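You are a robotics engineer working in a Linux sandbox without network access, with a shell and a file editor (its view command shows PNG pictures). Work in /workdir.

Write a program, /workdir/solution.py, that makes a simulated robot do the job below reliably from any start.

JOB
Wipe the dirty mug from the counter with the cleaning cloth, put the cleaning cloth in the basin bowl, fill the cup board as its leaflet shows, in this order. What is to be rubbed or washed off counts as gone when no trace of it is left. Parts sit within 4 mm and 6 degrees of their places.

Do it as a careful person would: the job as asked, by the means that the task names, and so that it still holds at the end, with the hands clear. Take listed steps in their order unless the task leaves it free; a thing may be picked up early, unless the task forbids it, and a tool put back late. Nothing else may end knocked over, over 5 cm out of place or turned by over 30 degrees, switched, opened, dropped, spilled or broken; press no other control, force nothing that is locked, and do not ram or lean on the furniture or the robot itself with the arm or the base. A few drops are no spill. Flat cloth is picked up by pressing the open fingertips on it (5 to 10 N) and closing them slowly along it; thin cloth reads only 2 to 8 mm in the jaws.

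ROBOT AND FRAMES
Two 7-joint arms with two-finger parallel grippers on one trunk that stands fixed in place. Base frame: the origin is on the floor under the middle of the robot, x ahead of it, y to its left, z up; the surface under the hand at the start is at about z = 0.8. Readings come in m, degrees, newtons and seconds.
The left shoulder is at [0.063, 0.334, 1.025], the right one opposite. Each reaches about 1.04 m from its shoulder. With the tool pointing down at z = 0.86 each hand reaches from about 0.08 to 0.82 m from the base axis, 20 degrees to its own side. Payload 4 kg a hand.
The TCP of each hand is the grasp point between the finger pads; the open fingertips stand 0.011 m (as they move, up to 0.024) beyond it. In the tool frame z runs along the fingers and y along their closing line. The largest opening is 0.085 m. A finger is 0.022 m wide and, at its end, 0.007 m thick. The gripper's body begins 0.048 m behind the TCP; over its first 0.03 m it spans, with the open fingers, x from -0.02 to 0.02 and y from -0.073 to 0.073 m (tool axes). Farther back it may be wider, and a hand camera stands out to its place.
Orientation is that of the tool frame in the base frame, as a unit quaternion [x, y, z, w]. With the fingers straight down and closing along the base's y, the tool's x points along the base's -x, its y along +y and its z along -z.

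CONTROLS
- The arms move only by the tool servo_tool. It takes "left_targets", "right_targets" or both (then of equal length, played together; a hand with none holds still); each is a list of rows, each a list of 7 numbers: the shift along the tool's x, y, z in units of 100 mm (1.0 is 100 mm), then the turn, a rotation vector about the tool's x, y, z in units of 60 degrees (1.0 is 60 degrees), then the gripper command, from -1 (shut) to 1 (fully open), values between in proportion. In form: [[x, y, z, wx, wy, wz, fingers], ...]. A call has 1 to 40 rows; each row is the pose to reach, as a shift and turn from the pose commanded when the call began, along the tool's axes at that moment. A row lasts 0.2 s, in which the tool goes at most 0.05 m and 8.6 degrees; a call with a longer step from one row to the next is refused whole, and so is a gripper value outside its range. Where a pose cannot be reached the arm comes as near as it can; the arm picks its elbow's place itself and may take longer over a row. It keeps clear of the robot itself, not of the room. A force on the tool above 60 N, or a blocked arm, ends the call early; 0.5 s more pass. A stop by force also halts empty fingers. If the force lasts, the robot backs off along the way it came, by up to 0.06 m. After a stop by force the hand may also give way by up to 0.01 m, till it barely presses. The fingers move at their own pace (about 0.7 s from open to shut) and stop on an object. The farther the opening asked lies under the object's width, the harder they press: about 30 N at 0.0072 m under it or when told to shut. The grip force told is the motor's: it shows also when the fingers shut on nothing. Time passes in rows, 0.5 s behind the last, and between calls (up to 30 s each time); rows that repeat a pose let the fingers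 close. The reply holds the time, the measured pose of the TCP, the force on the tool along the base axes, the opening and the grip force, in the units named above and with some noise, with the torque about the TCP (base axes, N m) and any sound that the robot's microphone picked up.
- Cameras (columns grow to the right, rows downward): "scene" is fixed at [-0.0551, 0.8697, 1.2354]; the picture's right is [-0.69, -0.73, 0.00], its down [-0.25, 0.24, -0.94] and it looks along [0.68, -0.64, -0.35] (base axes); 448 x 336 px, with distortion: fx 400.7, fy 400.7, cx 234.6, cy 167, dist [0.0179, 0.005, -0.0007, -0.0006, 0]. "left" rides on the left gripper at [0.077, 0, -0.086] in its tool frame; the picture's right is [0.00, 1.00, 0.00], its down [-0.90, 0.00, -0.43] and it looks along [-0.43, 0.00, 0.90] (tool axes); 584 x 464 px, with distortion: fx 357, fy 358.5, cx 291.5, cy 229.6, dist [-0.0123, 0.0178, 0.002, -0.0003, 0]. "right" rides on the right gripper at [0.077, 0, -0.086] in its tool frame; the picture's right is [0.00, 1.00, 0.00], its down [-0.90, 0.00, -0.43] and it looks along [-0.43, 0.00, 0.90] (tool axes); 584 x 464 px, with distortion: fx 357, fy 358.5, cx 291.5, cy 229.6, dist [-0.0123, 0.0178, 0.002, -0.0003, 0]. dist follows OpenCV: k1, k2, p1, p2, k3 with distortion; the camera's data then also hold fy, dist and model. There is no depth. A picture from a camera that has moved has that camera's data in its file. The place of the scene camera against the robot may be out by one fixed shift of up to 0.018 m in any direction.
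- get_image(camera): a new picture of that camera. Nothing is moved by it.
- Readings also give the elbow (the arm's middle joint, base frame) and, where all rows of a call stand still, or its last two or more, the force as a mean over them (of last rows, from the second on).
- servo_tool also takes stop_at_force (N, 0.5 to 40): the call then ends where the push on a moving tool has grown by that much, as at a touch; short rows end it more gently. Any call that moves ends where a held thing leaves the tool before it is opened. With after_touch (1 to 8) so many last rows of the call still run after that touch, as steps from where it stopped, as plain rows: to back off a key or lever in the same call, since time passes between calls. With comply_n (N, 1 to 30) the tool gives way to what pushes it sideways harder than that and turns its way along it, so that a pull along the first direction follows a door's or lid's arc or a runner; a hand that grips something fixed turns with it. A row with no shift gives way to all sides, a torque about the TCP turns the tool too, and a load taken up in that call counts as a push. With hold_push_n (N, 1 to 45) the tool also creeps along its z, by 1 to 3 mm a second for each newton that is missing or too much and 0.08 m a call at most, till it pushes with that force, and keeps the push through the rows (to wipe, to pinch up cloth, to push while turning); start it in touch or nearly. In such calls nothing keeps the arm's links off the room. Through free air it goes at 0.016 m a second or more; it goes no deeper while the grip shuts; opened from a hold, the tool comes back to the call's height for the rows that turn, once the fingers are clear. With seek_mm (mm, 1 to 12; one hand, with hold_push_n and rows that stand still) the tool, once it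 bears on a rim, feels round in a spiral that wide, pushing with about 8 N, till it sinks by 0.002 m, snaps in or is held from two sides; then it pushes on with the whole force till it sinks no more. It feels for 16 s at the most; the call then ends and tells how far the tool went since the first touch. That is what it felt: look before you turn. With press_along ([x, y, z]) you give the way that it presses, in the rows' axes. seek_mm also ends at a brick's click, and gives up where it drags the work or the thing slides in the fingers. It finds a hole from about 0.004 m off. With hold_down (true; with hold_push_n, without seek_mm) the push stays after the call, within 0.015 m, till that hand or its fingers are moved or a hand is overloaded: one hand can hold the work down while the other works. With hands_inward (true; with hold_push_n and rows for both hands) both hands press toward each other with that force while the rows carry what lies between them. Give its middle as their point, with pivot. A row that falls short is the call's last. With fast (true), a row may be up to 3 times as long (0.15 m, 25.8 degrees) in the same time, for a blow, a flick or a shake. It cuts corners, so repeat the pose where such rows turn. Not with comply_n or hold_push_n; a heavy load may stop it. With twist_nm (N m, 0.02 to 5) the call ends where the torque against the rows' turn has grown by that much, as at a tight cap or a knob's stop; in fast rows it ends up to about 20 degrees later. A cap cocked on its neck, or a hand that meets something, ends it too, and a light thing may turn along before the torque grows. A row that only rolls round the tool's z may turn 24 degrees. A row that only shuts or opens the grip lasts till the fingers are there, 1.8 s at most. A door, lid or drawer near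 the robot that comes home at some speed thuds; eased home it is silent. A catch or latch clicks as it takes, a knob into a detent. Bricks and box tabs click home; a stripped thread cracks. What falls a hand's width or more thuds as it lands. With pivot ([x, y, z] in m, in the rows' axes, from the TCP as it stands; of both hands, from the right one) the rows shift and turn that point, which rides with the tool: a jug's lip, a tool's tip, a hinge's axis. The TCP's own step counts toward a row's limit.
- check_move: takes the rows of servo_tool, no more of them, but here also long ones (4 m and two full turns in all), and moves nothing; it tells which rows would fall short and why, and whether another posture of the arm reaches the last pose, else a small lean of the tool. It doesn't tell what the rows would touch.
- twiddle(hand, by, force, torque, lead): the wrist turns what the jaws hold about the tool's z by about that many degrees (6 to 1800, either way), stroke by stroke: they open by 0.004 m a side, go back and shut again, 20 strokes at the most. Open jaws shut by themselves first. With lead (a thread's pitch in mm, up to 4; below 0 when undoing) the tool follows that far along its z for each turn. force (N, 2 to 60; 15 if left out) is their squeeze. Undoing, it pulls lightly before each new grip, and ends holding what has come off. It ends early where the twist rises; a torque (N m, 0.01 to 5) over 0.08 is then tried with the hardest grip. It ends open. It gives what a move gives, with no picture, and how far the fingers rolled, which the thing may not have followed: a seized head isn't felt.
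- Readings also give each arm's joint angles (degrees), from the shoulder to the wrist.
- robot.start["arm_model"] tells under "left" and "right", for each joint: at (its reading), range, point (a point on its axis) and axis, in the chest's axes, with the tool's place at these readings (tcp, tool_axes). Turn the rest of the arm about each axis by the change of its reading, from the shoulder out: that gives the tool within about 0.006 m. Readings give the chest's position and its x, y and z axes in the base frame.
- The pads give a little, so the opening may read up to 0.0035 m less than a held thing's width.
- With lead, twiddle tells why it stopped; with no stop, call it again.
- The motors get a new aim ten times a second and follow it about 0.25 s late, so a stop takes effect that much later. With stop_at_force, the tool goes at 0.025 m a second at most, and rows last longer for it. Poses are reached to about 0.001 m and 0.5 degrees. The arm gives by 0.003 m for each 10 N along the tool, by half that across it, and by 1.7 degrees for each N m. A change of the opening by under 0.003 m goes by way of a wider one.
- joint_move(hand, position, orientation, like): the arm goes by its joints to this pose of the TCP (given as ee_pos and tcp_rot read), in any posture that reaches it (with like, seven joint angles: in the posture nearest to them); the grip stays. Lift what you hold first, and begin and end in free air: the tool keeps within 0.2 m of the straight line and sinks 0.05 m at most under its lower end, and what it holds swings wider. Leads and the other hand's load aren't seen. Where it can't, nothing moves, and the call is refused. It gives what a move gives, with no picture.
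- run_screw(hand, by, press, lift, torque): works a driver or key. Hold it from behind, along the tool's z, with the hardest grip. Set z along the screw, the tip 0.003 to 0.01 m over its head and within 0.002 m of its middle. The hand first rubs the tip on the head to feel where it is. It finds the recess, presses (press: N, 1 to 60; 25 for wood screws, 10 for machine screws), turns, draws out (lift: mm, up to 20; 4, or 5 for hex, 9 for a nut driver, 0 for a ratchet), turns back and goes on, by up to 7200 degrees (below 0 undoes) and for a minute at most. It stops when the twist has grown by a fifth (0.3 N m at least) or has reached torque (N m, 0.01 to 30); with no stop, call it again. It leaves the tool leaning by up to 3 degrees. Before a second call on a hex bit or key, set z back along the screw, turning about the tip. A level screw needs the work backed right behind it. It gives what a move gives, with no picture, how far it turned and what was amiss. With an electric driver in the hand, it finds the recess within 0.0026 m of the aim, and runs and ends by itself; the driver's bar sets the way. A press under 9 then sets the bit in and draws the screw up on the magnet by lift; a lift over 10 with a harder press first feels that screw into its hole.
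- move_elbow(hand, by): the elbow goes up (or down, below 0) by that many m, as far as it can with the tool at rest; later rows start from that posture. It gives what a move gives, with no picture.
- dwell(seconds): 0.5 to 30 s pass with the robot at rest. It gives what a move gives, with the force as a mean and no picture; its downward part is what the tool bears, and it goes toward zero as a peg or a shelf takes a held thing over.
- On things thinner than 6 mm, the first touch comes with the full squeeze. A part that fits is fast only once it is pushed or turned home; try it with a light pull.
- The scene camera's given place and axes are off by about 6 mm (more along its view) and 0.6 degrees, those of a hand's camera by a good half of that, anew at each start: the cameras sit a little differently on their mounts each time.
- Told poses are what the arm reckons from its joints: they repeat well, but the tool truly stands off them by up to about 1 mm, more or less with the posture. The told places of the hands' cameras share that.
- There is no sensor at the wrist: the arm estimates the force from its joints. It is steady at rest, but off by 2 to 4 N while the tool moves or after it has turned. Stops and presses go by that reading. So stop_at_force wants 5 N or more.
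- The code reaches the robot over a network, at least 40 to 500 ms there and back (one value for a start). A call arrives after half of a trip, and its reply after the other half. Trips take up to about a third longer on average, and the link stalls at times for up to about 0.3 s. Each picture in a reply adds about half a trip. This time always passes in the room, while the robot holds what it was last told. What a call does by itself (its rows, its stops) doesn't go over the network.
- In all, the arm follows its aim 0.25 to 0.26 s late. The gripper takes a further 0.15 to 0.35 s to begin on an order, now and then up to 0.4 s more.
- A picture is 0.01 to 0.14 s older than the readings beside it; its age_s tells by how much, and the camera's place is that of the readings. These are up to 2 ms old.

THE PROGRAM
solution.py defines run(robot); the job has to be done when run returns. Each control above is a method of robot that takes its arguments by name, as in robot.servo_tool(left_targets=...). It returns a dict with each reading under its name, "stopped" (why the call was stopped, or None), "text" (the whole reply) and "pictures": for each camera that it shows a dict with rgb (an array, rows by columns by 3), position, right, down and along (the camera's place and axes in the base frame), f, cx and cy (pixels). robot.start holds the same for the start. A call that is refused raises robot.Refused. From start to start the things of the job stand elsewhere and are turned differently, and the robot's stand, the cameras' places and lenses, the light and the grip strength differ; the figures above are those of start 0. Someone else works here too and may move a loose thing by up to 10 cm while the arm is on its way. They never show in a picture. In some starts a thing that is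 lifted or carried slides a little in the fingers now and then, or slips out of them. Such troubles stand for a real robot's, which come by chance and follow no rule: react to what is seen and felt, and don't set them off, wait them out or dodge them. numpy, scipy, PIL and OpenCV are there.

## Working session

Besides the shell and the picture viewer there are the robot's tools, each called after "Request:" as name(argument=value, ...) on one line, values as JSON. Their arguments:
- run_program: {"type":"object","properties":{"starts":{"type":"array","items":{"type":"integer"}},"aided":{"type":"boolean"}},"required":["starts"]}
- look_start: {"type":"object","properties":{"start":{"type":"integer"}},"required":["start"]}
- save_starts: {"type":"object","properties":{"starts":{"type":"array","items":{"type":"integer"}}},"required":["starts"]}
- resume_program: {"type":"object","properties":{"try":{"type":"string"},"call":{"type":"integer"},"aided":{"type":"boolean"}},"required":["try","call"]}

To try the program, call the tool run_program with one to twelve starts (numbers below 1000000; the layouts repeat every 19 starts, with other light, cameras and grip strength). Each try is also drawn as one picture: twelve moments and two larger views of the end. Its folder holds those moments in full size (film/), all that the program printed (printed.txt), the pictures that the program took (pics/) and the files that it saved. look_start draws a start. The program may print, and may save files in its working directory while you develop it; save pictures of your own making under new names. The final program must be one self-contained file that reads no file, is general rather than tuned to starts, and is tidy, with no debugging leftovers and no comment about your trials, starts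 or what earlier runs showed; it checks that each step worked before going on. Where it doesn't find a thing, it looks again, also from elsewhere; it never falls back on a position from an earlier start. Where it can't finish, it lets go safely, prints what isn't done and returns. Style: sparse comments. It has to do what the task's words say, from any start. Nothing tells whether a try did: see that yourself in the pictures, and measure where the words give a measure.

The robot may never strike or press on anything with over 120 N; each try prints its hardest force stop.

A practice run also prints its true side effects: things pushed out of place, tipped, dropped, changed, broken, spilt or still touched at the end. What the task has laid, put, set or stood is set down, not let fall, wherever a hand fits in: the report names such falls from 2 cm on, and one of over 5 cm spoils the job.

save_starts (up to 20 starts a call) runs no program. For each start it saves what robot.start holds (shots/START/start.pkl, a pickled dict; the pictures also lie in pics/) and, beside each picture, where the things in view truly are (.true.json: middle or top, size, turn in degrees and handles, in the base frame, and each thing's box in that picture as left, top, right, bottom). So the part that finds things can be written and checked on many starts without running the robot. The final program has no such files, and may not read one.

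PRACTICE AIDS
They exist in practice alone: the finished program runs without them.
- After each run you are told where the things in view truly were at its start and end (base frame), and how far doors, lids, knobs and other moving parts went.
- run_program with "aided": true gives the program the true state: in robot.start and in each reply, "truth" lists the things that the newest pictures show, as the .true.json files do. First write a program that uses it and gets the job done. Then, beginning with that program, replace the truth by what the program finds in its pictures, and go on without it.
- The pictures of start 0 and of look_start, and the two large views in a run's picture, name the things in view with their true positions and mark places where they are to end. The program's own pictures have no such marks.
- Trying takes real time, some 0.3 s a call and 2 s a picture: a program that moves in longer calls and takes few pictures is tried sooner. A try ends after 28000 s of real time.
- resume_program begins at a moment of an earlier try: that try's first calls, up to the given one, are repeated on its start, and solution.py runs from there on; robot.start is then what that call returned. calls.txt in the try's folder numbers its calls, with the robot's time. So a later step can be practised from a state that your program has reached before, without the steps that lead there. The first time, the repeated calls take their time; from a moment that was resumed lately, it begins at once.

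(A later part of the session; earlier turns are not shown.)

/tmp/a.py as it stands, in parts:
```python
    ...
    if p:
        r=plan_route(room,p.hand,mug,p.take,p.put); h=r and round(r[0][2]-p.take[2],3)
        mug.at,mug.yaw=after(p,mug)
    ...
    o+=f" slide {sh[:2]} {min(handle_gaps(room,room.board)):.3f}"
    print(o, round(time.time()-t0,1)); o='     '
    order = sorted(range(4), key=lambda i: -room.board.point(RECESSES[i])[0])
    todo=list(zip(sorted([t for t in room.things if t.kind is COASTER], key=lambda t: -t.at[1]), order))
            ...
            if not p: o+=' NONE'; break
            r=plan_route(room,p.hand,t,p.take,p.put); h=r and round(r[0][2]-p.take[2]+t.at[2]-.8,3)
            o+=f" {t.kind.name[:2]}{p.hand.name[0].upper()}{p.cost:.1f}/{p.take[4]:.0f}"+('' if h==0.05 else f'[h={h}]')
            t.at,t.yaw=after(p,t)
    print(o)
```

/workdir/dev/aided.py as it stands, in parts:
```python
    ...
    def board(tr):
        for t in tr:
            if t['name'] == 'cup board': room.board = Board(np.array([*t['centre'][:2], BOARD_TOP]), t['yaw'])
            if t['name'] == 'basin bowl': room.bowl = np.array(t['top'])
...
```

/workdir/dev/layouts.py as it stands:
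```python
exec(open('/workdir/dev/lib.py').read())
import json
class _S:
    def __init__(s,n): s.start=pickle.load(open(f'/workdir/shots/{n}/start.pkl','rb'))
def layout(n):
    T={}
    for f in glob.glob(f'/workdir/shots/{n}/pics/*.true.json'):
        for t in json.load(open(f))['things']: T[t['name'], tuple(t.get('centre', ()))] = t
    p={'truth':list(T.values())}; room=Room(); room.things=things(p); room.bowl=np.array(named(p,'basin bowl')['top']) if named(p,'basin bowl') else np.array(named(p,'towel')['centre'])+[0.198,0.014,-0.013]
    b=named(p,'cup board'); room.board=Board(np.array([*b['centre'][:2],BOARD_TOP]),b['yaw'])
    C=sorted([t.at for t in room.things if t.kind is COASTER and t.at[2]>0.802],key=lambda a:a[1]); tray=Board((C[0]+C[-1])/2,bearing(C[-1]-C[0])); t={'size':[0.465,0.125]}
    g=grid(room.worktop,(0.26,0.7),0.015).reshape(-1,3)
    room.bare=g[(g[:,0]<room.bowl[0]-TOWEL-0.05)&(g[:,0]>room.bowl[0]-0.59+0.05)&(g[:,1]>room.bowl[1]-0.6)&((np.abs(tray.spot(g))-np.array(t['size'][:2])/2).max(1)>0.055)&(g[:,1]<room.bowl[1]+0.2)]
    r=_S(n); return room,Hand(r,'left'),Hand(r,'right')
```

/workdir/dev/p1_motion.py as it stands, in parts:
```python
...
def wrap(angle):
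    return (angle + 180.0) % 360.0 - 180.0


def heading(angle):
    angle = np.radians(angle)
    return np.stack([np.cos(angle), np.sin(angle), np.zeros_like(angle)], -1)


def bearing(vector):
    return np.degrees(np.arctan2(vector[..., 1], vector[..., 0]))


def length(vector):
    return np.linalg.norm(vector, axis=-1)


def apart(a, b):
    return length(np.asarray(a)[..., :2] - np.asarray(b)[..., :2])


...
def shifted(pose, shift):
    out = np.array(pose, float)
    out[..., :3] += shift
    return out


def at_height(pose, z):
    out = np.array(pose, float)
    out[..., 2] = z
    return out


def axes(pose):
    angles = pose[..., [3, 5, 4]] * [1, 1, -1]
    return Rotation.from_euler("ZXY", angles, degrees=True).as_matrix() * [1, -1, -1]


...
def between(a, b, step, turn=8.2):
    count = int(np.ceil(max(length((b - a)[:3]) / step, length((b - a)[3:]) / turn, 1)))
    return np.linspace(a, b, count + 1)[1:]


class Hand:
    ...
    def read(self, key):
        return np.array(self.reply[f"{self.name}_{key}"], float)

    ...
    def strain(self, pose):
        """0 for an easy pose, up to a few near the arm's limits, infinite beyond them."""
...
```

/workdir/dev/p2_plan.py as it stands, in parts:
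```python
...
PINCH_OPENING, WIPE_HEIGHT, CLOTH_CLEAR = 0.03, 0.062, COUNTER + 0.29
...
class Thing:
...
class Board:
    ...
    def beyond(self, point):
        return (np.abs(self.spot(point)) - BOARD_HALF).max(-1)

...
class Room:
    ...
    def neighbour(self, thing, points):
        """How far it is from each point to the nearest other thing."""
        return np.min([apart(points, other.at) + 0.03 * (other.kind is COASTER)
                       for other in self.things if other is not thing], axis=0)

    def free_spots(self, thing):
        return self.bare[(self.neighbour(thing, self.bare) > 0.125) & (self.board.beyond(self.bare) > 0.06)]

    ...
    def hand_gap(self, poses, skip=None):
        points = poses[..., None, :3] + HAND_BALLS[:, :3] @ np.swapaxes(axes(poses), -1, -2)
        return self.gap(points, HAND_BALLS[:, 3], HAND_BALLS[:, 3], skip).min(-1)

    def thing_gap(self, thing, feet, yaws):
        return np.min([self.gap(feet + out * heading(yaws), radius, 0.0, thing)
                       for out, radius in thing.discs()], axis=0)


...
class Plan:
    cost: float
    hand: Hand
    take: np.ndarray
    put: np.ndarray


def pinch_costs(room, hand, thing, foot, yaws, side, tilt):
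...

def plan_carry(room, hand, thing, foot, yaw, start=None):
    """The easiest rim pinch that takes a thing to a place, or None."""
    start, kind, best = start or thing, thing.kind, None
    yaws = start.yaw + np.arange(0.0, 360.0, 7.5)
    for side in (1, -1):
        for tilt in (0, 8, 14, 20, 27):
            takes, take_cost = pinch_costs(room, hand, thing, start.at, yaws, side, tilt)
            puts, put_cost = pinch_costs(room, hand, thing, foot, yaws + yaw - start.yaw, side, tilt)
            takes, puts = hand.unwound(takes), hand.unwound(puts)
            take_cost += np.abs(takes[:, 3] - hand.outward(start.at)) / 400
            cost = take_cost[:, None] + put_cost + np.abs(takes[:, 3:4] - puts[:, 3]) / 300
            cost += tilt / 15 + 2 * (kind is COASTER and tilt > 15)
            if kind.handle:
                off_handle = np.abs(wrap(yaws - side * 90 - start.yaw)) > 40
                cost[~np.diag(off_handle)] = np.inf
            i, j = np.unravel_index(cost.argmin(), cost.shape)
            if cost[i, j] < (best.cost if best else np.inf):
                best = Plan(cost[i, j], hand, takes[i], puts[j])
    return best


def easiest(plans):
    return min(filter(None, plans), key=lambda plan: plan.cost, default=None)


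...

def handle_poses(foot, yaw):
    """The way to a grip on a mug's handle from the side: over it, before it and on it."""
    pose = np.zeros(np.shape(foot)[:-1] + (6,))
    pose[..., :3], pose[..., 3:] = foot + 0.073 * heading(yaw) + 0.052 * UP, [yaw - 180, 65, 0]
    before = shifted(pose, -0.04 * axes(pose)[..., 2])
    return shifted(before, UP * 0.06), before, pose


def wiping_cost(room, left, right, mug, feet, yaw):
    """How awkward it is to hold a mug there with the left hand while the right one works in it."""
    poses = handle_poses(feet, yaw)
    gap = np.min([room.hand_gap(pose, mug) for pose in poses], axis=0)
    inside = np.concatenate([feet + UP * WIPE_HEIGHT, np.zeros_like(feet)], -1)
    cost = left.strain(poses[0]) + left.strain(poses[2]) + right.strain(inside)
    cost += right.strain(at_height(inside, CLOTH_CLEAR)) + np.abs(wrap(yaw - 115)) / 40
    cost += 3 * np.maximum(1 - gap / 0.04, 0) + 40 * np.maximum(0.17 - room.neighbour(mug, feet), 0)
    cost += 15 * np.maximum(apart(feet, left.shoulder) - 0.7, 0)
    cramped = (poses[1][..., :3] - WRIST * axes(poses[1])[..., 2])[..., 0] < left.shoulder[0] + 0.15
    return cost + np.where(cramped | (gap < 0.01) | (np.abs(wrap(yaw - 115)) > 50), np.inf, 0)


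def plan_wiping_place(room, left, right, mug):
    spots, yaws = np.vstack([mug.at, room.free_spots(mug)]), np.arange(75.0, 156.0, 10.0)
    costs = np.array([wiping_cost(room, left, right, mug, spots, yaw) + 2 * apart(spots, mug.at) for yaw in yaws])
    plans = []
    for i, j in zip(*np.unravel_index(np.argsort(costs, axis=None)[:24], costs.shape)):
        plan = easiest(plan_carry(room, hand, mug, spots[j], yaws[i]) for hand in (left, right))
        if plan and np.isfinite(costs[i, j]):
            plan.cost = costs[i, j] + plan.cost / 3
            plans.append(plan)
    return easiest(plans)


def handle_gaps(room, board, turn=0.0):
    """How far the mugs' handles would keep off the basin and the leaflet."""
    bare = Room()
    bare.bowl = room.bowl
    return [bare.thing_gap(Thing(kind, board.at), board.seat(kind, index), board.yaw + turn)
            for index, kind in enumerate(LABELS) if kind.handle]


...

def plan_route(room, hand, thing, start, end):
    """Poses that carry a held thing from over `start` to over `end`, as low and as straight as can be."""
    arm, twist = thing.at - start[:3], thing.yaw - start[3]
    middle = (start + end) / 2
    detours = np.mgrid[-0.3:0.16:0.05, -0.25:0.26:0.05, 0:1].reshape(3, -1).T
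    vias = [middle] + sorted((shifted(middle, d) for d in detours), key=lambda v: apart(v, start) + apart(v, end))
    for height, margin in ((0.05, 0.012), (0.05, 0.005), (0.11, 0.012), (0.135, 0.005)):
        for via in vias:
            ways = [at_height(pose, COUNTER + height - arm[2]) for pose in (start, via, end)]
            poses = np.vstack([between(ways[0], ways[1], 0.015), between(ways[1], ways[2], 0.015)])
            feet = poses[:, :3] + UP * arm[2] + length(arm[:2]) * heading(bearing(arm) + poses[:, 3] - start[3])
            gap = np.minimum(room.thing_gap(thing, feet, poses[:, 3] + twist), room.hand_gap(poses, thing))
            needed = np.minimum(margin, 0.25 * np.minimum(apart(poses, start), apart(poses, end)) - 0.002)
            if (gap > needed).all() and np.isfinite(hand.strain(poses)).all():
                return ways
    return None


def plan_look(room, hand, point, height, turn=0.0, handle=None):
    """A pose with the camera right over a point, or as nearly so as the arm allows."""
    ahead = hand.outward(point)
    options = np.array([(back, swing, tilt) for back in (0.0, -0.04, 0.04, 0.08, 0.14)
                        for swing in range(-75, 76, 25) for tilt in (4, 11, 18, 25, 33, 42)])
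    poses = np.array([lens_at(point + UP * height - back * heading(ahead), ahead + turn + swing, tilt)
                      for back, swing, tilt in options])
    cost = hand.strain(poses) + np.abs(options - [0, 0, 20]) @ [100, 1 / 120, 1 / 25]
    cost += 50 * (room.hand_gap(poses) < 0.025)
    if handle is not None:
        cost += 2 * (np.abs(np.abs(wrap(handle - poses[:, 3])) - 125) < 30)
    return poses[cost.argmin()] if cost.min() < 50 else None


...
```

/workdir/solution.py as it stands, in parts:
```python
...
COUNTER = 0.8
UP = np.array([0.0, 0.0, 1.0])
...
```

View /tmp/o.png

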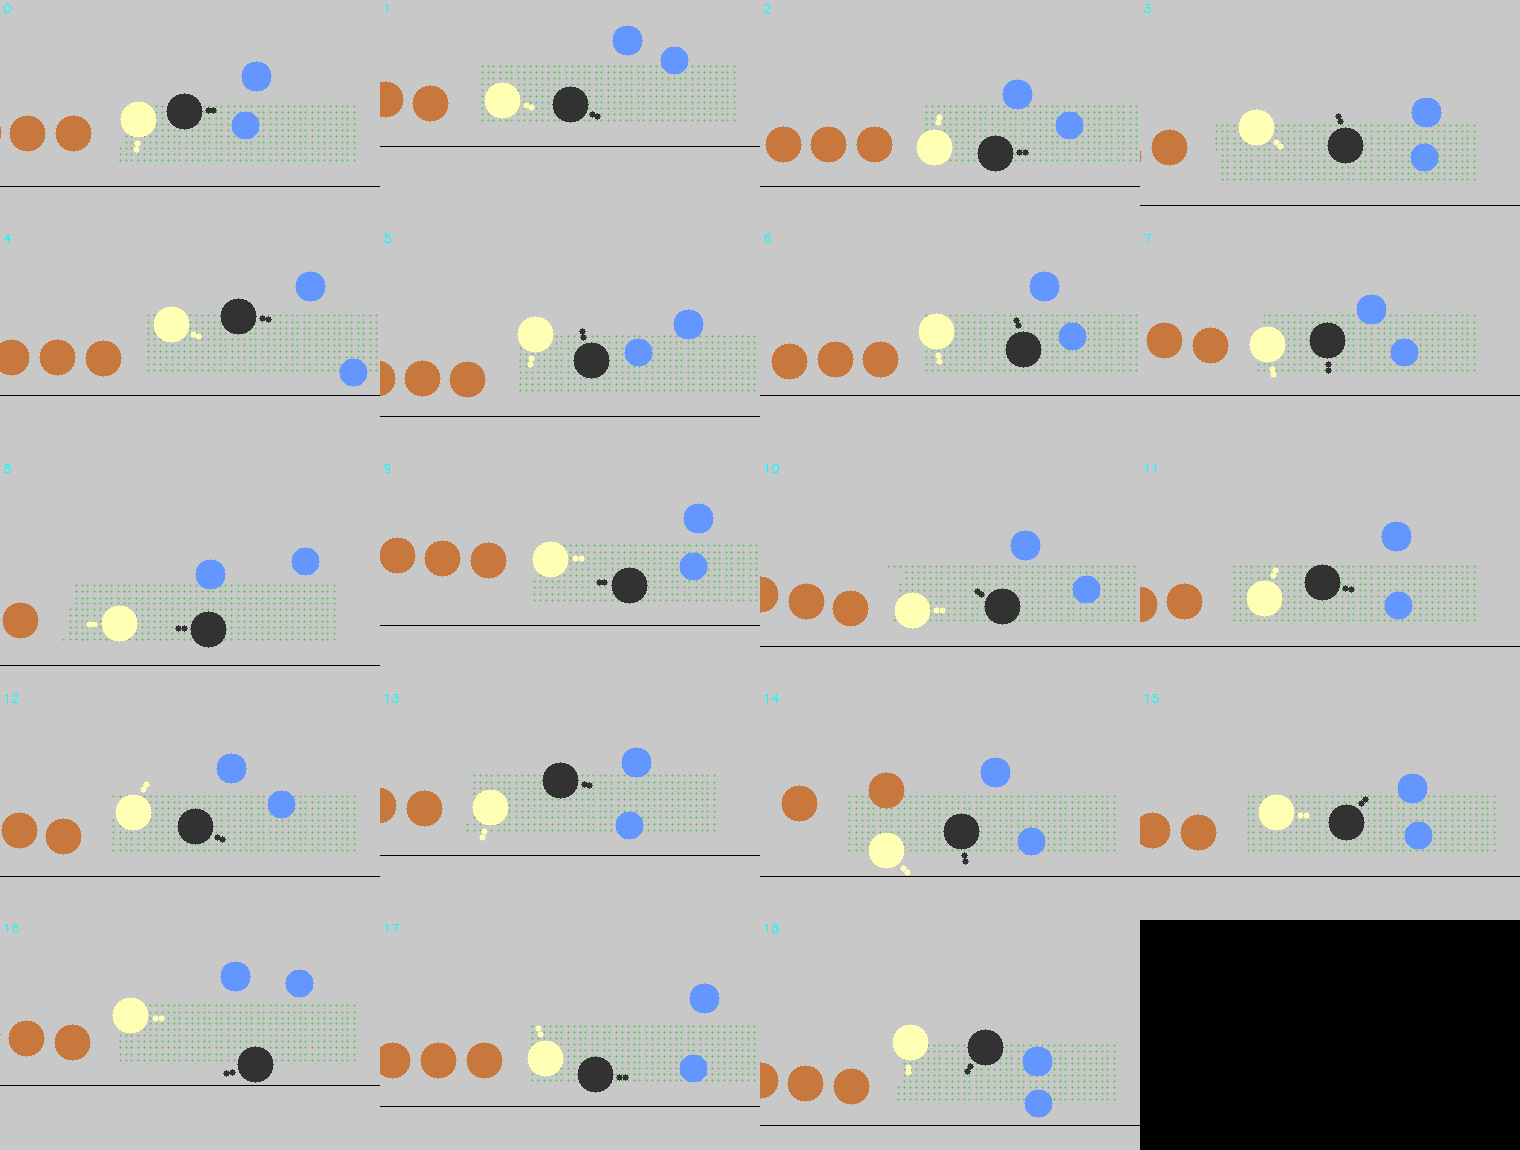

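```bash
cd /workdir && for r in 004 005 007; do echo == $r; sed -n '/^def run/,$p' runs/${r}_start16/solution.py | cut -c1-150 | grep -v "^_run\|pickle" | head -34; done; grep -h "^t.* r " runs/008_start73/printed.txt | awk '{print $1,$15,$16}' | tr '\n' ';'
```

```text
== 004
def run(robot):
    b = Bot(robot)
    u = rz(107)@V(1,0,0)
    c = V(0.352,-0.321,0.8)-u*0.019
    cl = V(0.785,-0.382,0.8)
    R = tool(0, 20)
    b.jgo('right', (0.55,-0.38,1.08), R, [0,20,0,80,0,60,0])
    b.go('right', campose(c+V(0,0,0.05),0.2,tool(0,25)), tool(0,25), hold=1); b.shot('right')
    b.go('right', (0.55,-0.38,1.02), R)
    b.go('right', cl+V(-0.04,0,0.15), R, hold=1); b.shot('right')
    b.go('right', cl+V(0,0,0.06), R)
    b.go('right', cl+V(0,0,0.034), R, step=0.01, stop_at_force=8)
    b.play('right', [(b.cmd['right'][0], R, g) for g in np.linspace(0.08,0,10)]+[(b.cmd['right'][0], R, 0)]*3)
    b.shot('right')
    b.go('right', cl+V(-0.08,0,0.25), R, step=0.025); b.shot('right'); brief(b.truth,'cleaning cloth')
    Rl = tool(107-180, 60)
    hp = c+u*0.070+V(0,0,0.052)
    b.jgo('left', hp+u*0.16+V(0,0,0.2), tool(107-180, 90), [60,0,0,120,0,-30,0])
    b.go('right', c+V(0,0,0.28), tool(0), step=0.03, hold=3)
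    b.shot('left'); brief(b.truth,'cleaning cloth'); b.shot('scene')
    b.go('left', hp-Rl[:,2]*0.08, Rl, g=0.05)
    b.go('left', hp, Rl, step=0.02); b.shot('left')
    b.go('left', g=0, hold=3); b.shot('left'); brief(b.truth,'cleaning cloth','mug')
== 005
def run(robot):
    b = Bot(robot)
    u = rz(107)@V(1,0,0)
    c = V(0.352,-0.321,0.8)-u*0.019
    Rl = tool(107-180, 60)
    hp = c+u*0.072+V(0,0,0.055)
    b.jgo('left', hp+u*0.07+V(0,0,0.12), Rl, [55,30,0,125,0,-30,0])
    b.go('right', c+V(0,0,0.25), tool(0), step=0.03, hold=3)
    b.go('left', hp+u*0.1+V(0,0,0.06), tool(107-180,85))
    b.shot('left'); brief(b.truth,'cleaning cloth')
    b.go('left', hp-Rl[:,2]*0.06, Rl, g=0.04)
    b.go('left', hp, Rl, step=0.02)
    b.go('left', g=0); b.shot('left'); brief(b.truth,'cleaning cloth','mug')
    b.shot('right')
    for z in (0.19,0.14,0.09,0.05,0.03):
        b.go('right', c+V(0,0,z), step=0.01, stop_at_force=15); b.shot('right'); b.shot('left'); brief(b.truth,'cleaning cloth')
        if b.last['stopped']: break
== 007
def run(robot):
    b = Bot(robot)
    u = rz(107)@V(1,0,0)
    c = V(0.352,-0.321,0.8)-u*0.019
    Rl = tool(107-180, 60)
    hp = c+u*0.072+V(0,0,0.055)
    b.jgo('left', V(0.42,0.0,1.12), tool(-60,15), [45,10,0,90,0,60,0])
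    b.go('left', hp+u*0.07+V(0,0,0.06), tool(107-180,70))
    b.go('right', c+V(0,0,0.25), tool(0), step=0.03, hold=3)
    b.shot('left'); brief(b.truth,'cleaning cloth')
    b.go('left', hp-Rl[:,2]*0.05, Rl, g=0.04)
    b.go('left', hp, Rl, step=0.02)
    b.go('left', g=0); b.shot('left'); brief(b.truth,'cleaning cloth','mug')
    b.shot('right')
    for z in (0.17,0.11,0.06,0.03):
        b.go('right', c+V(0,0,z), step=0.01, stop_at_force=15); b.shot('right'); b.shot('left'); brief(b.truth,'cleaning cloth')
        if b.last['stopped']: break
t9.2 0.0853 0.0;t19.0 0.0853 0.1;t25.4 0.0099 10.0;t28.9 0.0083 21.6;t30.3 0.0083 21.0;t31.9 0.0081 21.6;t34.5 0.0068 17.9;t37.3 0.006 15.7;t40.2 0.006 16.2;t42.9 0.006 15.4;t45.7 0.0052 27.1;t48.4 0.0052 27.3;t51.7 0.0052 27.1;t60.0 0.0052 26.8;t61.4 0.0052 27.1;t62.9 0.0052 26.9;t65.5 0.0047 26.5;t68.1 0.0047 26.7;t70.8 0.0047 27.1;t73.6 0.0044 26.6;t76.4 0.0039 27.0;t79.0 0.0031 26.9;t81.8 0.0031 27.1;t84.7 0.0031 26.8;t87.5 0.0029 27.0;t90.3 0.0029 26.9;t93.4 0.0029 26.8;
```

```bash
cd /workdir && python3 - <<'E'
s=open('dev/p2_plan.py').read()
s=s.replace("np.abs(wrap(yaw - 115)) / 40","np.abs(wrap(yaw - 100)) / 50").replace("(np.abs(wrap(yaw - 115)) > 50)","(np.abs(wrap(yaw - 95)) > 70)").replace("np.arange(75.0, 156.0, 10.0)","np.arange(35.0, 156.0, 7.5)")
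s=s.replace("[yaw - 180, 65, 0]","[yaw - 180, 60, 0]").replace("before = shifted(pose, -0.04 *","before = shifted(pose, -0.03 *")
open('dev/p2_plan.py','w').write(s)
E
python3 /tmp/a.py | grep now | cut -c1-110
```

```text
 0 now inf [ 0.44 -0.16] -> [ 0.32 -0.54] 102 r cost 4.2 w 3.2 nb 0.241 gap 0.048 h 0.05 slide [0.    0.005] 0
 1 now inf [ 0.46 -0.18] -> [ 0.42 -0.27] 118 r cost 0.8 w 0.4 nb 0.205 gap 0.045 h 0.05 slide [-0.02   0.032]
 2 now inf [ 0.34 -0.29] -> [ 0.45 -0.22] 65 r cost 4.5 w 4.1 nb 0.126 gap 0.019 h 0.05 slide [0.    0.027] 0.
 3 now inf [ 0.36 -0.21] -> [ 0.3  -0.27] 102 r cost 2.1 w 1.9 nb 0.147 gap 0.045 h 0.05 slide [0. 0.] 0.085 0
 4 now inf [ 0.5 -0.3] -> [ 0.37 -0.3 ] 110 r cost 0.7 w 0.2 nb 0.203 gap 0.050 h 0.05 slide [-0.016  0.037] 0
 5 now inf [ 0.39 -0.23] -> [ 0.32 -0.1 ] 80 r cost 2.9 w 2.5 nb 0.139 gap 0.028 h 0.05 slide [0.    0.031] 0.
 6 now inf [ 0.42 -0.36] -> [ 0.37 -0.37] 110 r cost 2.7 w 2.5 nb 0.138 gap 0.041 h 0.05 slide [0.    0.024] 0
 7 now inf [ 0.44 -0.17] -> [ 0.5  -0.13] 65 r cost 4.3 w 4.0 nb 0.133 gap 0.017 h 0.05 slide [-0.02   0.034] 
 8 now inf [ 0.3  -0.22] -> [ 0.32 -0.38] 102 r cost 1.6 w 1.2 nb 0.171 gap 0.042 h 0.05 slide [0.    0.026] 0
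 9 now inf [ 0.41 -0.32] -> [ 0.37 -0.3 ] 110 r cost 0.5 w 0.4 nb 0.196 gap 0.038 h 0.05 slide [-0.004  0.037]
10 now inf [ 0.35 -0.31] -> [ 0.45 -0.2 ] 72 r cost 1.5 w 1.2 nb 0.163 gap 0.035 h 0.05 slide [0.    0.019] 0.
11 now inf [ 0.41 -0.16] -> [ 0.44 -0.25] 65 r cost 3.9 w 3.4 nb 0.126 gap 0.031 h 0.05 slide [0.    0.019] 0.
12 now inf [ 0.38 -0.19] -> [ 0.32 -0.27] 102 r cost 0.7 w 0.4 nb 0.176 gap 0.051 h 0.05 slide [0.    0.017] 0
13 now inf [ 0.49 -0.15] -> [ 0.49 -0.19] 65 r cost 1.9 w 1.6 nb 0.160 gap 0.035 h 0.05 slide [-0.02   0.022] 
14 now inf [ 0.37 -0.2 ] -> [ 0.37 -0.2 ] 50 r cost 1.6 w 1.4 nb 0.170 gap 0.035 h 0.05 slide [0.    0.025] 0.
15 now inf [ 0.39 -0.22] -> [ 0.32 -0.27] 102 r cost 2.4 w 2.0 nb 0.130 gap 0.041 h 0.05 slide [0.    0.032] 0
16 now 0.7 [ 0.36 -0.34] -> [ 0.37 -0.28] 103 r cost 0.2 w 0.1 nb 0.209 gap 0.068 h 0.05 slide [0.    0.029] 0
17 now inf [ 0.33 -0.24] -> [ 0.44 -0.32] 65 r cost 2.6 w 2.1 nb 0.187 gap 0.032 h 0.05 slide [0.    0.031] 0.
18 now inf [ 0.4  -0.26] -> [ 0.27 -0.09] 73 r cost 3.2 w 2.7 nb 0.145 gap 0.025 h 0.05 slide [0.    0.036] 0.
```

```bash
cd /workdir && python3 - <<'E'
s=open('dev/p2_plan.py').read()
a=s.index("def handle_poses"); b=s.index("def plan_wiping_place")
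s=s[:a]+'''def handle_poses(foot, yaw):
    """Over a mug's handle and on it, with the hand and its camera leaning away from the mug."""
    pose = np.zeros(np.shape(foot)[:-1] + (6,))
    pose[..., :3], pose[..., 3:] = foot + 0.075 * heading(yaw) + 0.062 * UP, [yaw, -30, 0]
    return shifted(pose, -0.06 * axes(pose)[..., 2]), pose


def wiping_cost(room, left, right, mug, feet, yaw):
    """How awkward it is to hold a mug there with the left hand while the right one works in it."""
    over, hold = handle_poses(feet, yaw)
    gap = room.hand_gap(hold, mug)
    inside = np.concatenate([feet + UP * WIPE_HEIGHT, np.zeros_like(feet)], -1)
    cost = left.strain(over) + left.strain(hold) + right.strain(inside) + right.strain(at_height(inside, CLOTH_CLEAR))
    cost += 3 * np.maximum(1 - gap / 0.03, 0) + 40 * np.maximum(0.16 - room.neighbour(mug, feet), 0)
    return cost + np.where((gap < 0.01) | (wrap(yaw) < 35), np.inf, abs(wrap(yaw - 100)) / 25)


'''+s[b:]
s=s.replace("np.arange(35.0, 156.0, 7.5)","np.arange(45.0, 101.0, 5.0)")
open('dev/p2_plan.py','w').write(s)
E
python3 /tmp/a.py | cut -c1-140
```

```text
Traceback (most recent call last):
  File "/tmp/a.py", line 14, in <module>
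    o+=f" -> {mug.at[:2].round(2)} {mug.yaw:.0f} {p.hand.name[0]} cost {p.cost:.1f} w {wiping_cost(room,L,R,mug,mug.at,mug.yaw):.1f} nb {room.neighbour(mug,mug.at):.3f} gap {room.hand_gap(handle_poses(mug.at,mug.yaw)[2],mug):.3f} h {h}"
                                                                                                                                                                                            ~~~~~~~~~~~~~~~~~~~~~~~~~~~~^^^
IndexError: tuple index out of range
```

```bash
cd /workdir && sed -i 's/handle_poses(mug.at,mug.yaw)\[2\]/handle_poses(mug.at,mug.yaw)[1]/' /tmp/a.py; python3 /tmp/a.py | cut -c1-140; python3 - <<'E'
import pickle
s=pickle.load(open('/workdir/shots/0/start.pkl','rb')); print(s['arm_model']['left']['range'])
E
```

```text
 0 now inf [ 0.44 -0.16] -> [ 0.32 -0.2 ] 100 r cost 4.8 w 4.3 nb 0.146 gap 0.011 h 0.05 slide [0.    0.005] 0.010 0.9
      coL0.0/0 coL0.1/0 coL0.0/0 coL0.0/0 crL0.3/0 grL0.6/0 smL2.2/27 clL1.0/8
 1 now inf [ 0.46 -0.18] -> [ 0.46 -0.27] 65 r cost 1.9 w 1.5 nb 0.162 gap 0.031 h 0.05 slide [-0.02   0.032] 0.009 1.0
      coL1.2/14 coL1.4/14 coL0.0/0 coL0.0/0 crL1.7/20 grR3.3/0 grL1.9/20 smR1.0/0 smL0.0/0 clR1.0/0 clL0.0/0
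 2 now inf [ 0.34 -0.29] -> [ 0.45 -0.22] 55 r cost 3.6 w 3.1 nb 0.126 gap 0.032 h 0.05 slide [0.    0.027] 0.010 0.9
      coL0.1/0 coL0.2/0 coL0.0/0 coL0.0/0 crL0.4/0 grL4.3/8 smL1.9/27 clR1.0/0 clL0.0/0
 3 now inf [ 0.36 -0.21] -> [ 0.4  -0.25] 65 r cost 1.7 w 1.5 nb 0.170 gap 0.030 h 0.05 slide [0. 0.] 0.085 0.9
      coL0.0/0 coL0.1/0 coL0.1/0 coL0.0/0 crL0.7/0 grL0.3/0[h=0.135] smL2.9/27[h=None] clL1.8/27[h=0.135]
 4 now inf [ 0.5 -0.3] -> [ 0.37 -0.36] 90 r cost 2.4 w 1.9 nb 0.229 gap 0.031 h 0.05 slide [-0.016  0.037] 0.010 1.0
      coL0.9/8 coL0.7/0 coL0.0/0 coL0.0/0 crL1.2/14 grL5.0/27[h=None] smR1.0/0 smL0.0/0 clR1.0/0 clL0.0/0
 5 now inf [ 0.39 -0.23] -> [ 0.32 -0.08] 85 r cost 2.2 w 1.8 nb 0.139 gap 0.034 h 0.05 slide [0.    0.031] 0.009 1.0
      coL0.0/0 coL0.1/0 coL0.0/0 coL0.0/0 crL0.4/0 grL0.8/0 smR1.0/0 smL0.0/0 clL1.4/20
 6 now inf [ 0.42 -0.36] -> [ 0.37 -0.38] 95 r cost 5.5 w 5.3 nb 0.127 gap 0.012 h 0.05 slide [0.    0.024] 0.010 1.0
      coL1.0/8 coL0.1/0 coL0.0/0 coL0.0/0 crL0.8/0 grR2.8/0 grL1.3/14 smR1.0/0 smL0.0/0 clR1.0/0 clL0.0/0
 7 now inf [ 0.44 -0.17] -> [ 0.51 -0.15] 55 r cost 3.5 w 3.2 nb 0.134 gap 0.027 h 0.05 slide [-0.02   0.034] 0.010 1.0
      coL0.8/8 coL1.0/14 coL0.0/0 coL0.0/0 crL1.5/14 grL4.8/14[h=None] smL1.4/20 clL1.6/20
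 8 now inf [ 0.3  -0.22] -> [0.4  0.11] 100 l cost 1.5 w 0.8 nb 0.143 gap 0.033 h 0.05 slide [0.    0.026] 0.010 1.0
      coL0.0/0 coL0.0/0 coL0.1/0 coL0.2/0 crL0.7/0 grL0.7/0 smL0.1/0 clR1.0/0 clL0.0/0
 9 now inf [ 0.41 -0.32] -> [ 0.37 -0.31] 95 r cost 2.0 w 1.9 nb 0.194 gap 0.030 h 0.05 slide [-0.004  0.037] 0.009 0.9
      coL0.8/8 coL0.9/8 coL0.0/0 coL0.0/0 crL1.2/14 grL3.0/27[h=0.135] smR1.0/0 smL0.0/0 clR1.0/0 clL0.0/0
10 now 3.5 [ 0.35 -0.31] -> [ 0.45 -0.2 ] 70 r cost 1.6 w 1.3 nb 0.163 gap 0.033 h 0.05 slide [0.    0.019] 0.009 0.9
      coL0.1/0 coL0.1/0 coL0.0/0 coL0.0/0 crL0.2/0 grL1.9/8 smL2.4/27 clR1.0/0 clL0.0/0
11 now inf [ 0.41 -0.16] -> [ 0.44 -0.21] 50 r cost 2.3 w 2.0 nb 0.162 gap 0.032 h 0.05 slide [0.    0.019] 0.009 0.9
      coL0.0/0 coL0.1/0 coL0.0/0 coL0.0/0 crL0.3/0 grL2.9/8[h=0.135] smL2.1/27 clL1.1/14
12 now inf [ 0.38 -0.19] -> [ 0.32 -0.27] 95 r cost 2.6 w 2.2 nb 0.176 gap 0.031 h 0.05 slide [0.    0.017] 0.009 0.9
      coL0.1/0 coL0.1/0 coL0.0/0 coL0.0/0 crL0.4/0 grL1.3/8[h=0.135] smL1.5/20 clL2.4/27
13 now inf [ 0.49 -0.15] -> [ 0.51 -0.18] 75 r cost 1.4 w 1.1 nb 0.170 gap 0.036 h 0.05 slide [-0.02   0.022] 0.010 1.0
      coL0.8/8 coL0.3/0 coL0.0/0 coL0.0/0 crL1.5/14 grL2.6/20 smL2.5/27 clL1.0/8
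14 now inf [ 0.37 -0.2 ] -> [ 0.41 -0.16] 65 r cost 1.8 w 1.5 nb 0.161 gap 0.029 h 0.05 slide [0.    0.025] 0.010 1.0
      coL0.3/0 coL0.5/0 coL0.0/0 coL0.0/0 crL1.2/14 grL1.5/0[h=None] smL1.5/20 clL1.4/20
15 now inf [ 0.39 -0.22] -> [ 0.45 -0.22] 55 r cost 2.3 w 2.1 nb 0.158 gap 0.028 h 0.05 slide [0.    0.032] 0.009 0.9
      coL0.2/0 coL0.2/0 coL0.0/0 coL0.0/0 crL0.8/8 grL3.5/14[h=None] smL2.3/27 clL1.7/20
16 now inf [ 0.36 -0.34] -> [ 0.37 -0.33] 80 r cost 1.6 w 1.6 nb 0.213 gap 0.031 h 0.05 slide [0.    0.029] 0.009 1.0
      coL0.8/8 coL0.8/8 coL0.0/0 coL0.0/0 crL1.2/14 grL4.6/27[h=None] smL2.0/27 clR1.0/0 clL0.0/0
17 now inf [ 0.33 -0.24] -> [ 0.45 -0.32] 70 r cost 2.0 w 1.4 nb 0.194 gap 0.033 h 0.05 slide [0.    0.031] 0.010 1.0
      coL0.0/0 coL0.1/0 coL0.0/0 coL0.0/0 crL0.5/0 grL4.3/27 smR1.0/0 smL0.0/0 clR1.0/0 clL0.0/0
18 now 4.2 [ 0.4  -0.26] -> [ 0.27 -0.1 ] 85 r cost 2.2 w 1.7 nb 0.147 gap 0.033 h 0.05 slide [0.    0.036] 0.010 1.0
      coL0.1/0 coL0.4/0 coL0.0/0 coL0.0/0 crL0.4/0 grL0.7/0 smL1.8/27 clL1.4/20
[[-175.0, 175.0], [-126.0, 126.0], [-175.0, 175.0], [2.0, 145.0], [-175.0, 175.0], [-117.0, 117.0], [-175.0, 175.0]]
```

```bash
cd /workdir && python3 - <<'E'
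s=open('dev/p2_plan.py').read()
a=s.index("def plan_route"); b=s.index("def plan_look")
s=s[:a]+s[b:]
a=s.index("def easiest"); b=s.index("def handle_poses")
s=s[:a]+'''def carried(thing, take, poses):
    """Where a thing that was pinched at `take` is, and how it is turned, with the hand at these poses."""
    arm, turned = thing.at - take[:3], poses[..., 3] - take[3]
    return poses[..., :3] + UP * arm[2] + length(arm[:2]) * heading(bearing(arm) + turned), wrap(thing.yaw + turned)


def plan_route(room, thing, plan):
    """Poses that carry a thing round the others, as low and as straight as can be, or None."""
    start, end = (np.hstack([carried(thing, plan.take, pose)[0], pose[3:]]) for pose in (plan.take, plan.put))
    detours = np.vstack([np.zeros(3), *(out * heading(np.arange(0.0, 360.0, 22.5)) for out in (0.06, 0.13, 0.21))])

    def stretch(a, b):
        feet = at_height(between(a, b, 0.01, 2.7), COUNTER + height)
        return shifted(feet, feet[:, :3] - carried(thing, plan.take, feet)[0])

    def passes(a, b):
        poses = stretch(a, b)
        feet, yaws = carried(thing, plan.take, poses)
        gap = np.minimum(room.thing_gap(thing, feet, yaws), room.hand_gap(poses, thing))
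        away = [apart(feet, tip) + np.abs(poses[:, 3] - tip[3]) / 1000 for tip in (start, end)]
        needed = np.minimum(margin, 0.25 * np.minimum(*away) - 0.002)
        return (gap > needed).all() and np.isfinite(plan.hand.strain(poses)).all()

    for height, margin in ((0.048, 0.015), (0.048, 0.006), (0.11, 0.012), (0.135, 0.005)):
        outs, ins = ([via for via in (shifted(tip, d) for d in detours) if passes(tip, via)] for tip in (start, end))
        pairs = [(a, b) for a in outs for b in ins]
        for a, b in sorted(pairs, key=lambda p: apart(start, p[0]) + 0.9 * apart(*p) + apart(p[1], end))[:600]:
            if passes(a, b):
                legs = zip([start, start, a, b], [start, a, b, end])
                return np.vstack([stretch(*leg)[::-3][::-1] for leg in legs])
    return None


def easiest(room, thing, plans):
    """The easiest of these plans for which there is a route, or None."""
    for plan in sorted(filter(None, plans), key=lambda plan: plan.cost)[:6]:
        plan.route = plan_route(room, thing, plan)
        if plan.route is not None:
            return plan
    return None


def plan_leg(room, left, right, thing, foot, yaw):
    """The next carry toward a place that the left hand reaches: straight there, or to a better start."""
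    direct = easiest(room, thing, [plan_carry(room, left, thing, foot, yaw)])
    if direct and (direct.cost < 3 or room.board.beyond(thing.at) < 0):
        return direct
    plans, spots = [direct], room.free_spots(thing)
    handy = (left.shoulder + right.shoulder) / 2 + [0.4, -0.08, 0.0]
    for spot in spots[np.argsort(apart(spots, handy) - np.minimum(room.neighbour(thing, spots), 0.17))][:9:4]:
        for turned in np.arange(0.0, 360.0, 30.0) if thing.kind.handle else [thing.yaw]:
            onward = plan_carry(room, left, thing, foot, yaw, start=Thing(thing.kind, spot, turned))
            if onward:
                plans += [plan_carry(room, hand, thing, spot, turned, onward.cost + 2) for hand in (left, right)]
    return easiest(room, thing, plans)


'''+s[b:]
s=s.replace("    put: np.ndarray\n","    put: np.ndarray\n    route: np.ndarray = None\n")
s=s.replace("def plan_carry(room, hand, thing, foot, yaw, start=None)","def plan_carry(room, hand, thing, foot, yaw, extra=0.0, start=None)").replace("cost += tilt / 15 + 2","cost += extra + tilt / 15 + 2")
a=s.index("    plans = []\n    for i, j in zip(*np.unravel"); b=s.index("def handle_gaps")
s=s[:a]+'''    best = zip(*np.unravel_index(np.argsort(costs, axis=None)[:24:2], costs.shape))
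    return easiest(room, mug, [plan_carry(room, hand, mug, spots[j], yaws[i], 2 * costs[i, j])
                               for i, j in best for hand in (left, right)])


'''+s[b:]
s=s.replace("abs(wrap(yaw - 100)) / 25","abs(wrap(yaw - 100)) / 45").replace("+ 2 * apart(spots, mug.at)","+ 4 * apart(spots, mug.at)")
open('dev/p2_plan.py','w').write(s)
s=open('/tmp/a.py').read()
s=s.replace("plan_route(room,p.hand,mug,p.take,p.put)","list(p.route)").replace("plan_route(room,p.hand,t,p.take,p.put)","list(p.route)").replace("h==0.05","h==0.048").replace("    print(o)\n","    print(o, round(time.time()-t0,1))\n")
open('/tmp/a.py','w').write(s)
E
cp /tmp/a.py dev/plan_test.py; python3 /tmp/a.py | cut -c1-140
```

```text
 0 now inf [ 0.44 -0.16] -> [ 0.45 -0.2 ] 45 r cost 9.1 w 4.1 nb 0.129 gap 0.016 h 0.048 slide [0.    0.005] 0.010 0.6
      coL0.0/0 coL0.1/0 coL0.0/0 coL0.0/0 crL0.3/0 grL1.6/0 smL2.2/27 clL1.0/8 1.6
 1 now inf [ 0.46 -0.18] -> [ 0.48 -0.24] 60 r cost 3.2 w 0.9 nb 0.160 gap 0.031 h 0.048 slide [-0.02   0.032] 0.009 0.6
      coL1.2/14 coL1.4/14 coL0.0/0 coL0.0/0 crL1.7/20 grR4.2/0 grL1.9/20 smR2.0/0 smL0.0/0 clR2.0/0 clL0.0/0 4.2
 2 now inf [ 0.34 -0.29] -> [ 0.45 -0.22] 55 r cost 6.4 w 2.3 nb 0.126 gap 0.032 h 0.048 slide [0.    0.027] 0.010 0.5
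      coL0.1/0 coL0.2/0 coL0.0/0 coL0.0/0 crL0.4/0 grR2.6/0 grL0.3/0 smL1.9/27 clR2.0/0 clL0.0/0 3.7
 3 now inf [ 0.36 -0.21] -> [ 0.4  -0.24] 60 r cost 2.4 w 0.9 nb 0.185 gap 0.036 h 0.048 slide [0. 0.] 0.085 0.5
      coL0.0/0 coL0.1/0 coL0.1/0 coL0.0/0 crL0.7/0 grL0.3/0 smR2.0/0 smL0.0/0[h=0.135] clL1.8/27[h=0.135] 5.8
 4 now inf [ 0.5 -0.3] -> [ 0.37 -0.36] 90 r cost 5.3 w 1.7 nb 0.229 gap 0.031 h 0.048 slide [-0.016  0.037] 0.010 0.5
      coL0.9/8 coL0.7/0 coL0.0/0 coL0.0/0 crL1.2/14 grR3.8/0 grL1.2/14 smR2.0/0 smL0.0/0 clR2.0/0 clL0.0/0 4.0
 5 now inf [ 0.39 -0.23] -> [ 0.32 -0.09] 75 r cost 4.5 w 1.5 nb 0.139 gap 0.031 h 0.048 slide [0.    0.031] 0.009 0.5
      coL0.0/0 coL0.1/0 coL0.0/0 coL0.0/0 crL0.4/0 grL0.8/0 smR2.0/0 smL0.0/0 clL1.4/20 1.7
 6 now inf [ 0.42 -0.36] -> [ 0.37 -0.38] 95 r cost 11.1 w 5.2 nb 0.127 gap 0.012 h 0.048 slide [0.    0.024] 0.010 0.5
      coL1.0/8 coL0.1/0 coL0.0/0 coL0.0/0 crL0.8/0 grR3.8/0 grL1.3/14 smR2.0/0 smL0.0/0 clR2.0/0 clL0.0/0 4.0
 7 now inf [ 0.44 -0.17] -> [ 0.5  -0.13] 50 r cost 5.8 w 2.3 nb 0.133 gap 0.035 h 0.048 slide [-0.02   0.034] 0.010 0.5
      coL0.8/8 coL1.0/14 coL0.0/0 coL0.0/0 crL1.5/14 grR3.7/0 grL1.2/14 smL1.4/20 clL1.6/20 3.6
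 8 now inf [ 0.3  -0.22] -> [0.4  0.11] 100 l cost 4.4 w 0.8 nb 0.143 gap 0.033 h 0.048 slide [0.    0.026] 0.010 0.5
      coL0.0/0 coL0.0/0 coL0.1/0 coL0.2/0 crL0.7/0 grL0.7/0 smL0.1/0 clR2.0/0 clL0.0/0 1.9
 9 now inf [ 0.41 -0.32] -> [ 0.37 -0.31] 95 r cost 4.0 w 1.8 nb 0.194 gap 0.030 h 0.048 slide [-0.004  0.037] 0.009 0.5
      coL0.8/8 coL0.9/8 coL0.0/0 coL0.0/0 crL1.2/14 grL3.0/27 smR2.0/0 smL0.0/0 clR2.0/0 clL0.0/0 1.9
10 now 2.7 [ 0.35 -0.31] -> [ 0.35 -0.34] 60 r cost 2.4 w 1.1 nb 0.160 gap 0.037 h 0.048 slide [0.    0.019] 0.009 0.6
      coL0.1/0 coL0.1/0 coL0.0/0 coL0.0/0 crL0.2/0 grR2.6/0 grL0.3/0 smL2.4/27 clR2.0/0 clL0.0/0 3.8
11 now inf [ 0.41 -0.16] -> [ 0.44 -0.21] 50 r cost 3.4 w 1.1 nb 0.162 gap 0.032 h 0.048 slide [0.    0.019] 0.009 0.5
      coL0.0/0 coL0.1/0 coL0.0/0 coL0.0/0 crL0.3/0 grL2.9/8 smL2.1/27 clL1.1/14 1.5
12 now inf [ 0.38 -0.19] -> [ 0.32 -0.28] 45 r cost 4.6 w 1.5 nb 0.165 gap 0.034 h 0.048 slide [0.    0.017] 0.009 0.5
      coL0.1/0 coL0.1/0 coL0.0/0 coL0.0/0 crL0.4/0 grR2.6/0 grL0.2/0 smL1.5/20 clL2.4/27 3.8
13 now inf [ 0.49 -0.15] -> [ 0.51 -0.18] 75 r cost 2.3 w 0.6 nb 0.170 gap 0.036 h 0.048 slide [-0.02   0.022] 0.010 0.6
      coL0.8/8 coL0.3/0 coL0.0/0 coL0.0/0 crL1.5/14 grL2.6/20 smL2.5/27 clL1.0/8 1.5
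14 now inf [ 0.37 -0.2 ] -> [ 0.37 -0.2 ] 55 r cost 2.6 w 1.0 nb 0.170 gap 0.031 h 0.048 slide [0.    0.025] 0.010 0.6
      coL0.3/0 coL0.5/0 coL0.0/0 coL0.0/0 crL1.2/14 grL1.8/0 smL1.5/20 clL1.4/20 1.5
15 now inf [ 0.39 -0.22] -> [ 0.45 -0.22] 55 r cost 3.5 w 1.3 nb 0.158 gap 0.028 h 0.048 slide [0.    0.032] 0.009 0.5
      coL0.2/0 coL0.2/0 coL0.0/0 coL0.0/0 crL0.8/8 grR2.7/0 grL0.4/0 smL2.3/27 clL1.7/20 3.7
16 now inf [ 0.36 -0.34] -> [ 0.36 -0.34] 60 r cost 2.3 w 1.0 nb 0.227 gap 0.032 h 0.048 slide [0.    0.029] 0.009 0.6
      coL0.8/8 coL0.8/8 coL0.0/0 coL0.0/0 crL1.2/14 grR3.8/0 grL1.2/14 smL2.0/27 clR2.0/0 clL0.0/0 4.2
17 now inf [ 0.33 -0.24] -> [ 0.42 -0.3 ] 60 r cost 3.5 w 1.0 nb 0.194 gap 0.031 h 0.048 slide [0.    0.031] 0.010 0.6
      coL0.0/0 coL0.1/0 coL0.0/0 coL0.0/0 crL0.5/0 grR2.6/0 grL0.2/0 smR2.0/0 smL0.0/0 clR2.0/0 clL0.0/0 4.6
18 now 3.5 [ 0.4  -0.26] -> [ 0.27 -0.09] 75 r cost 4.7 w 1.4 nb 0.145 gap 0.033 h 0.048 slide [0.    0.036] 0.010 0.6
      coL0.1/0 coL0.4/0 coL0.0/0 coL0.0/0 crL0.4/0 grL0.8/0 smL1.8/27 clL1.4/20 1.8
```

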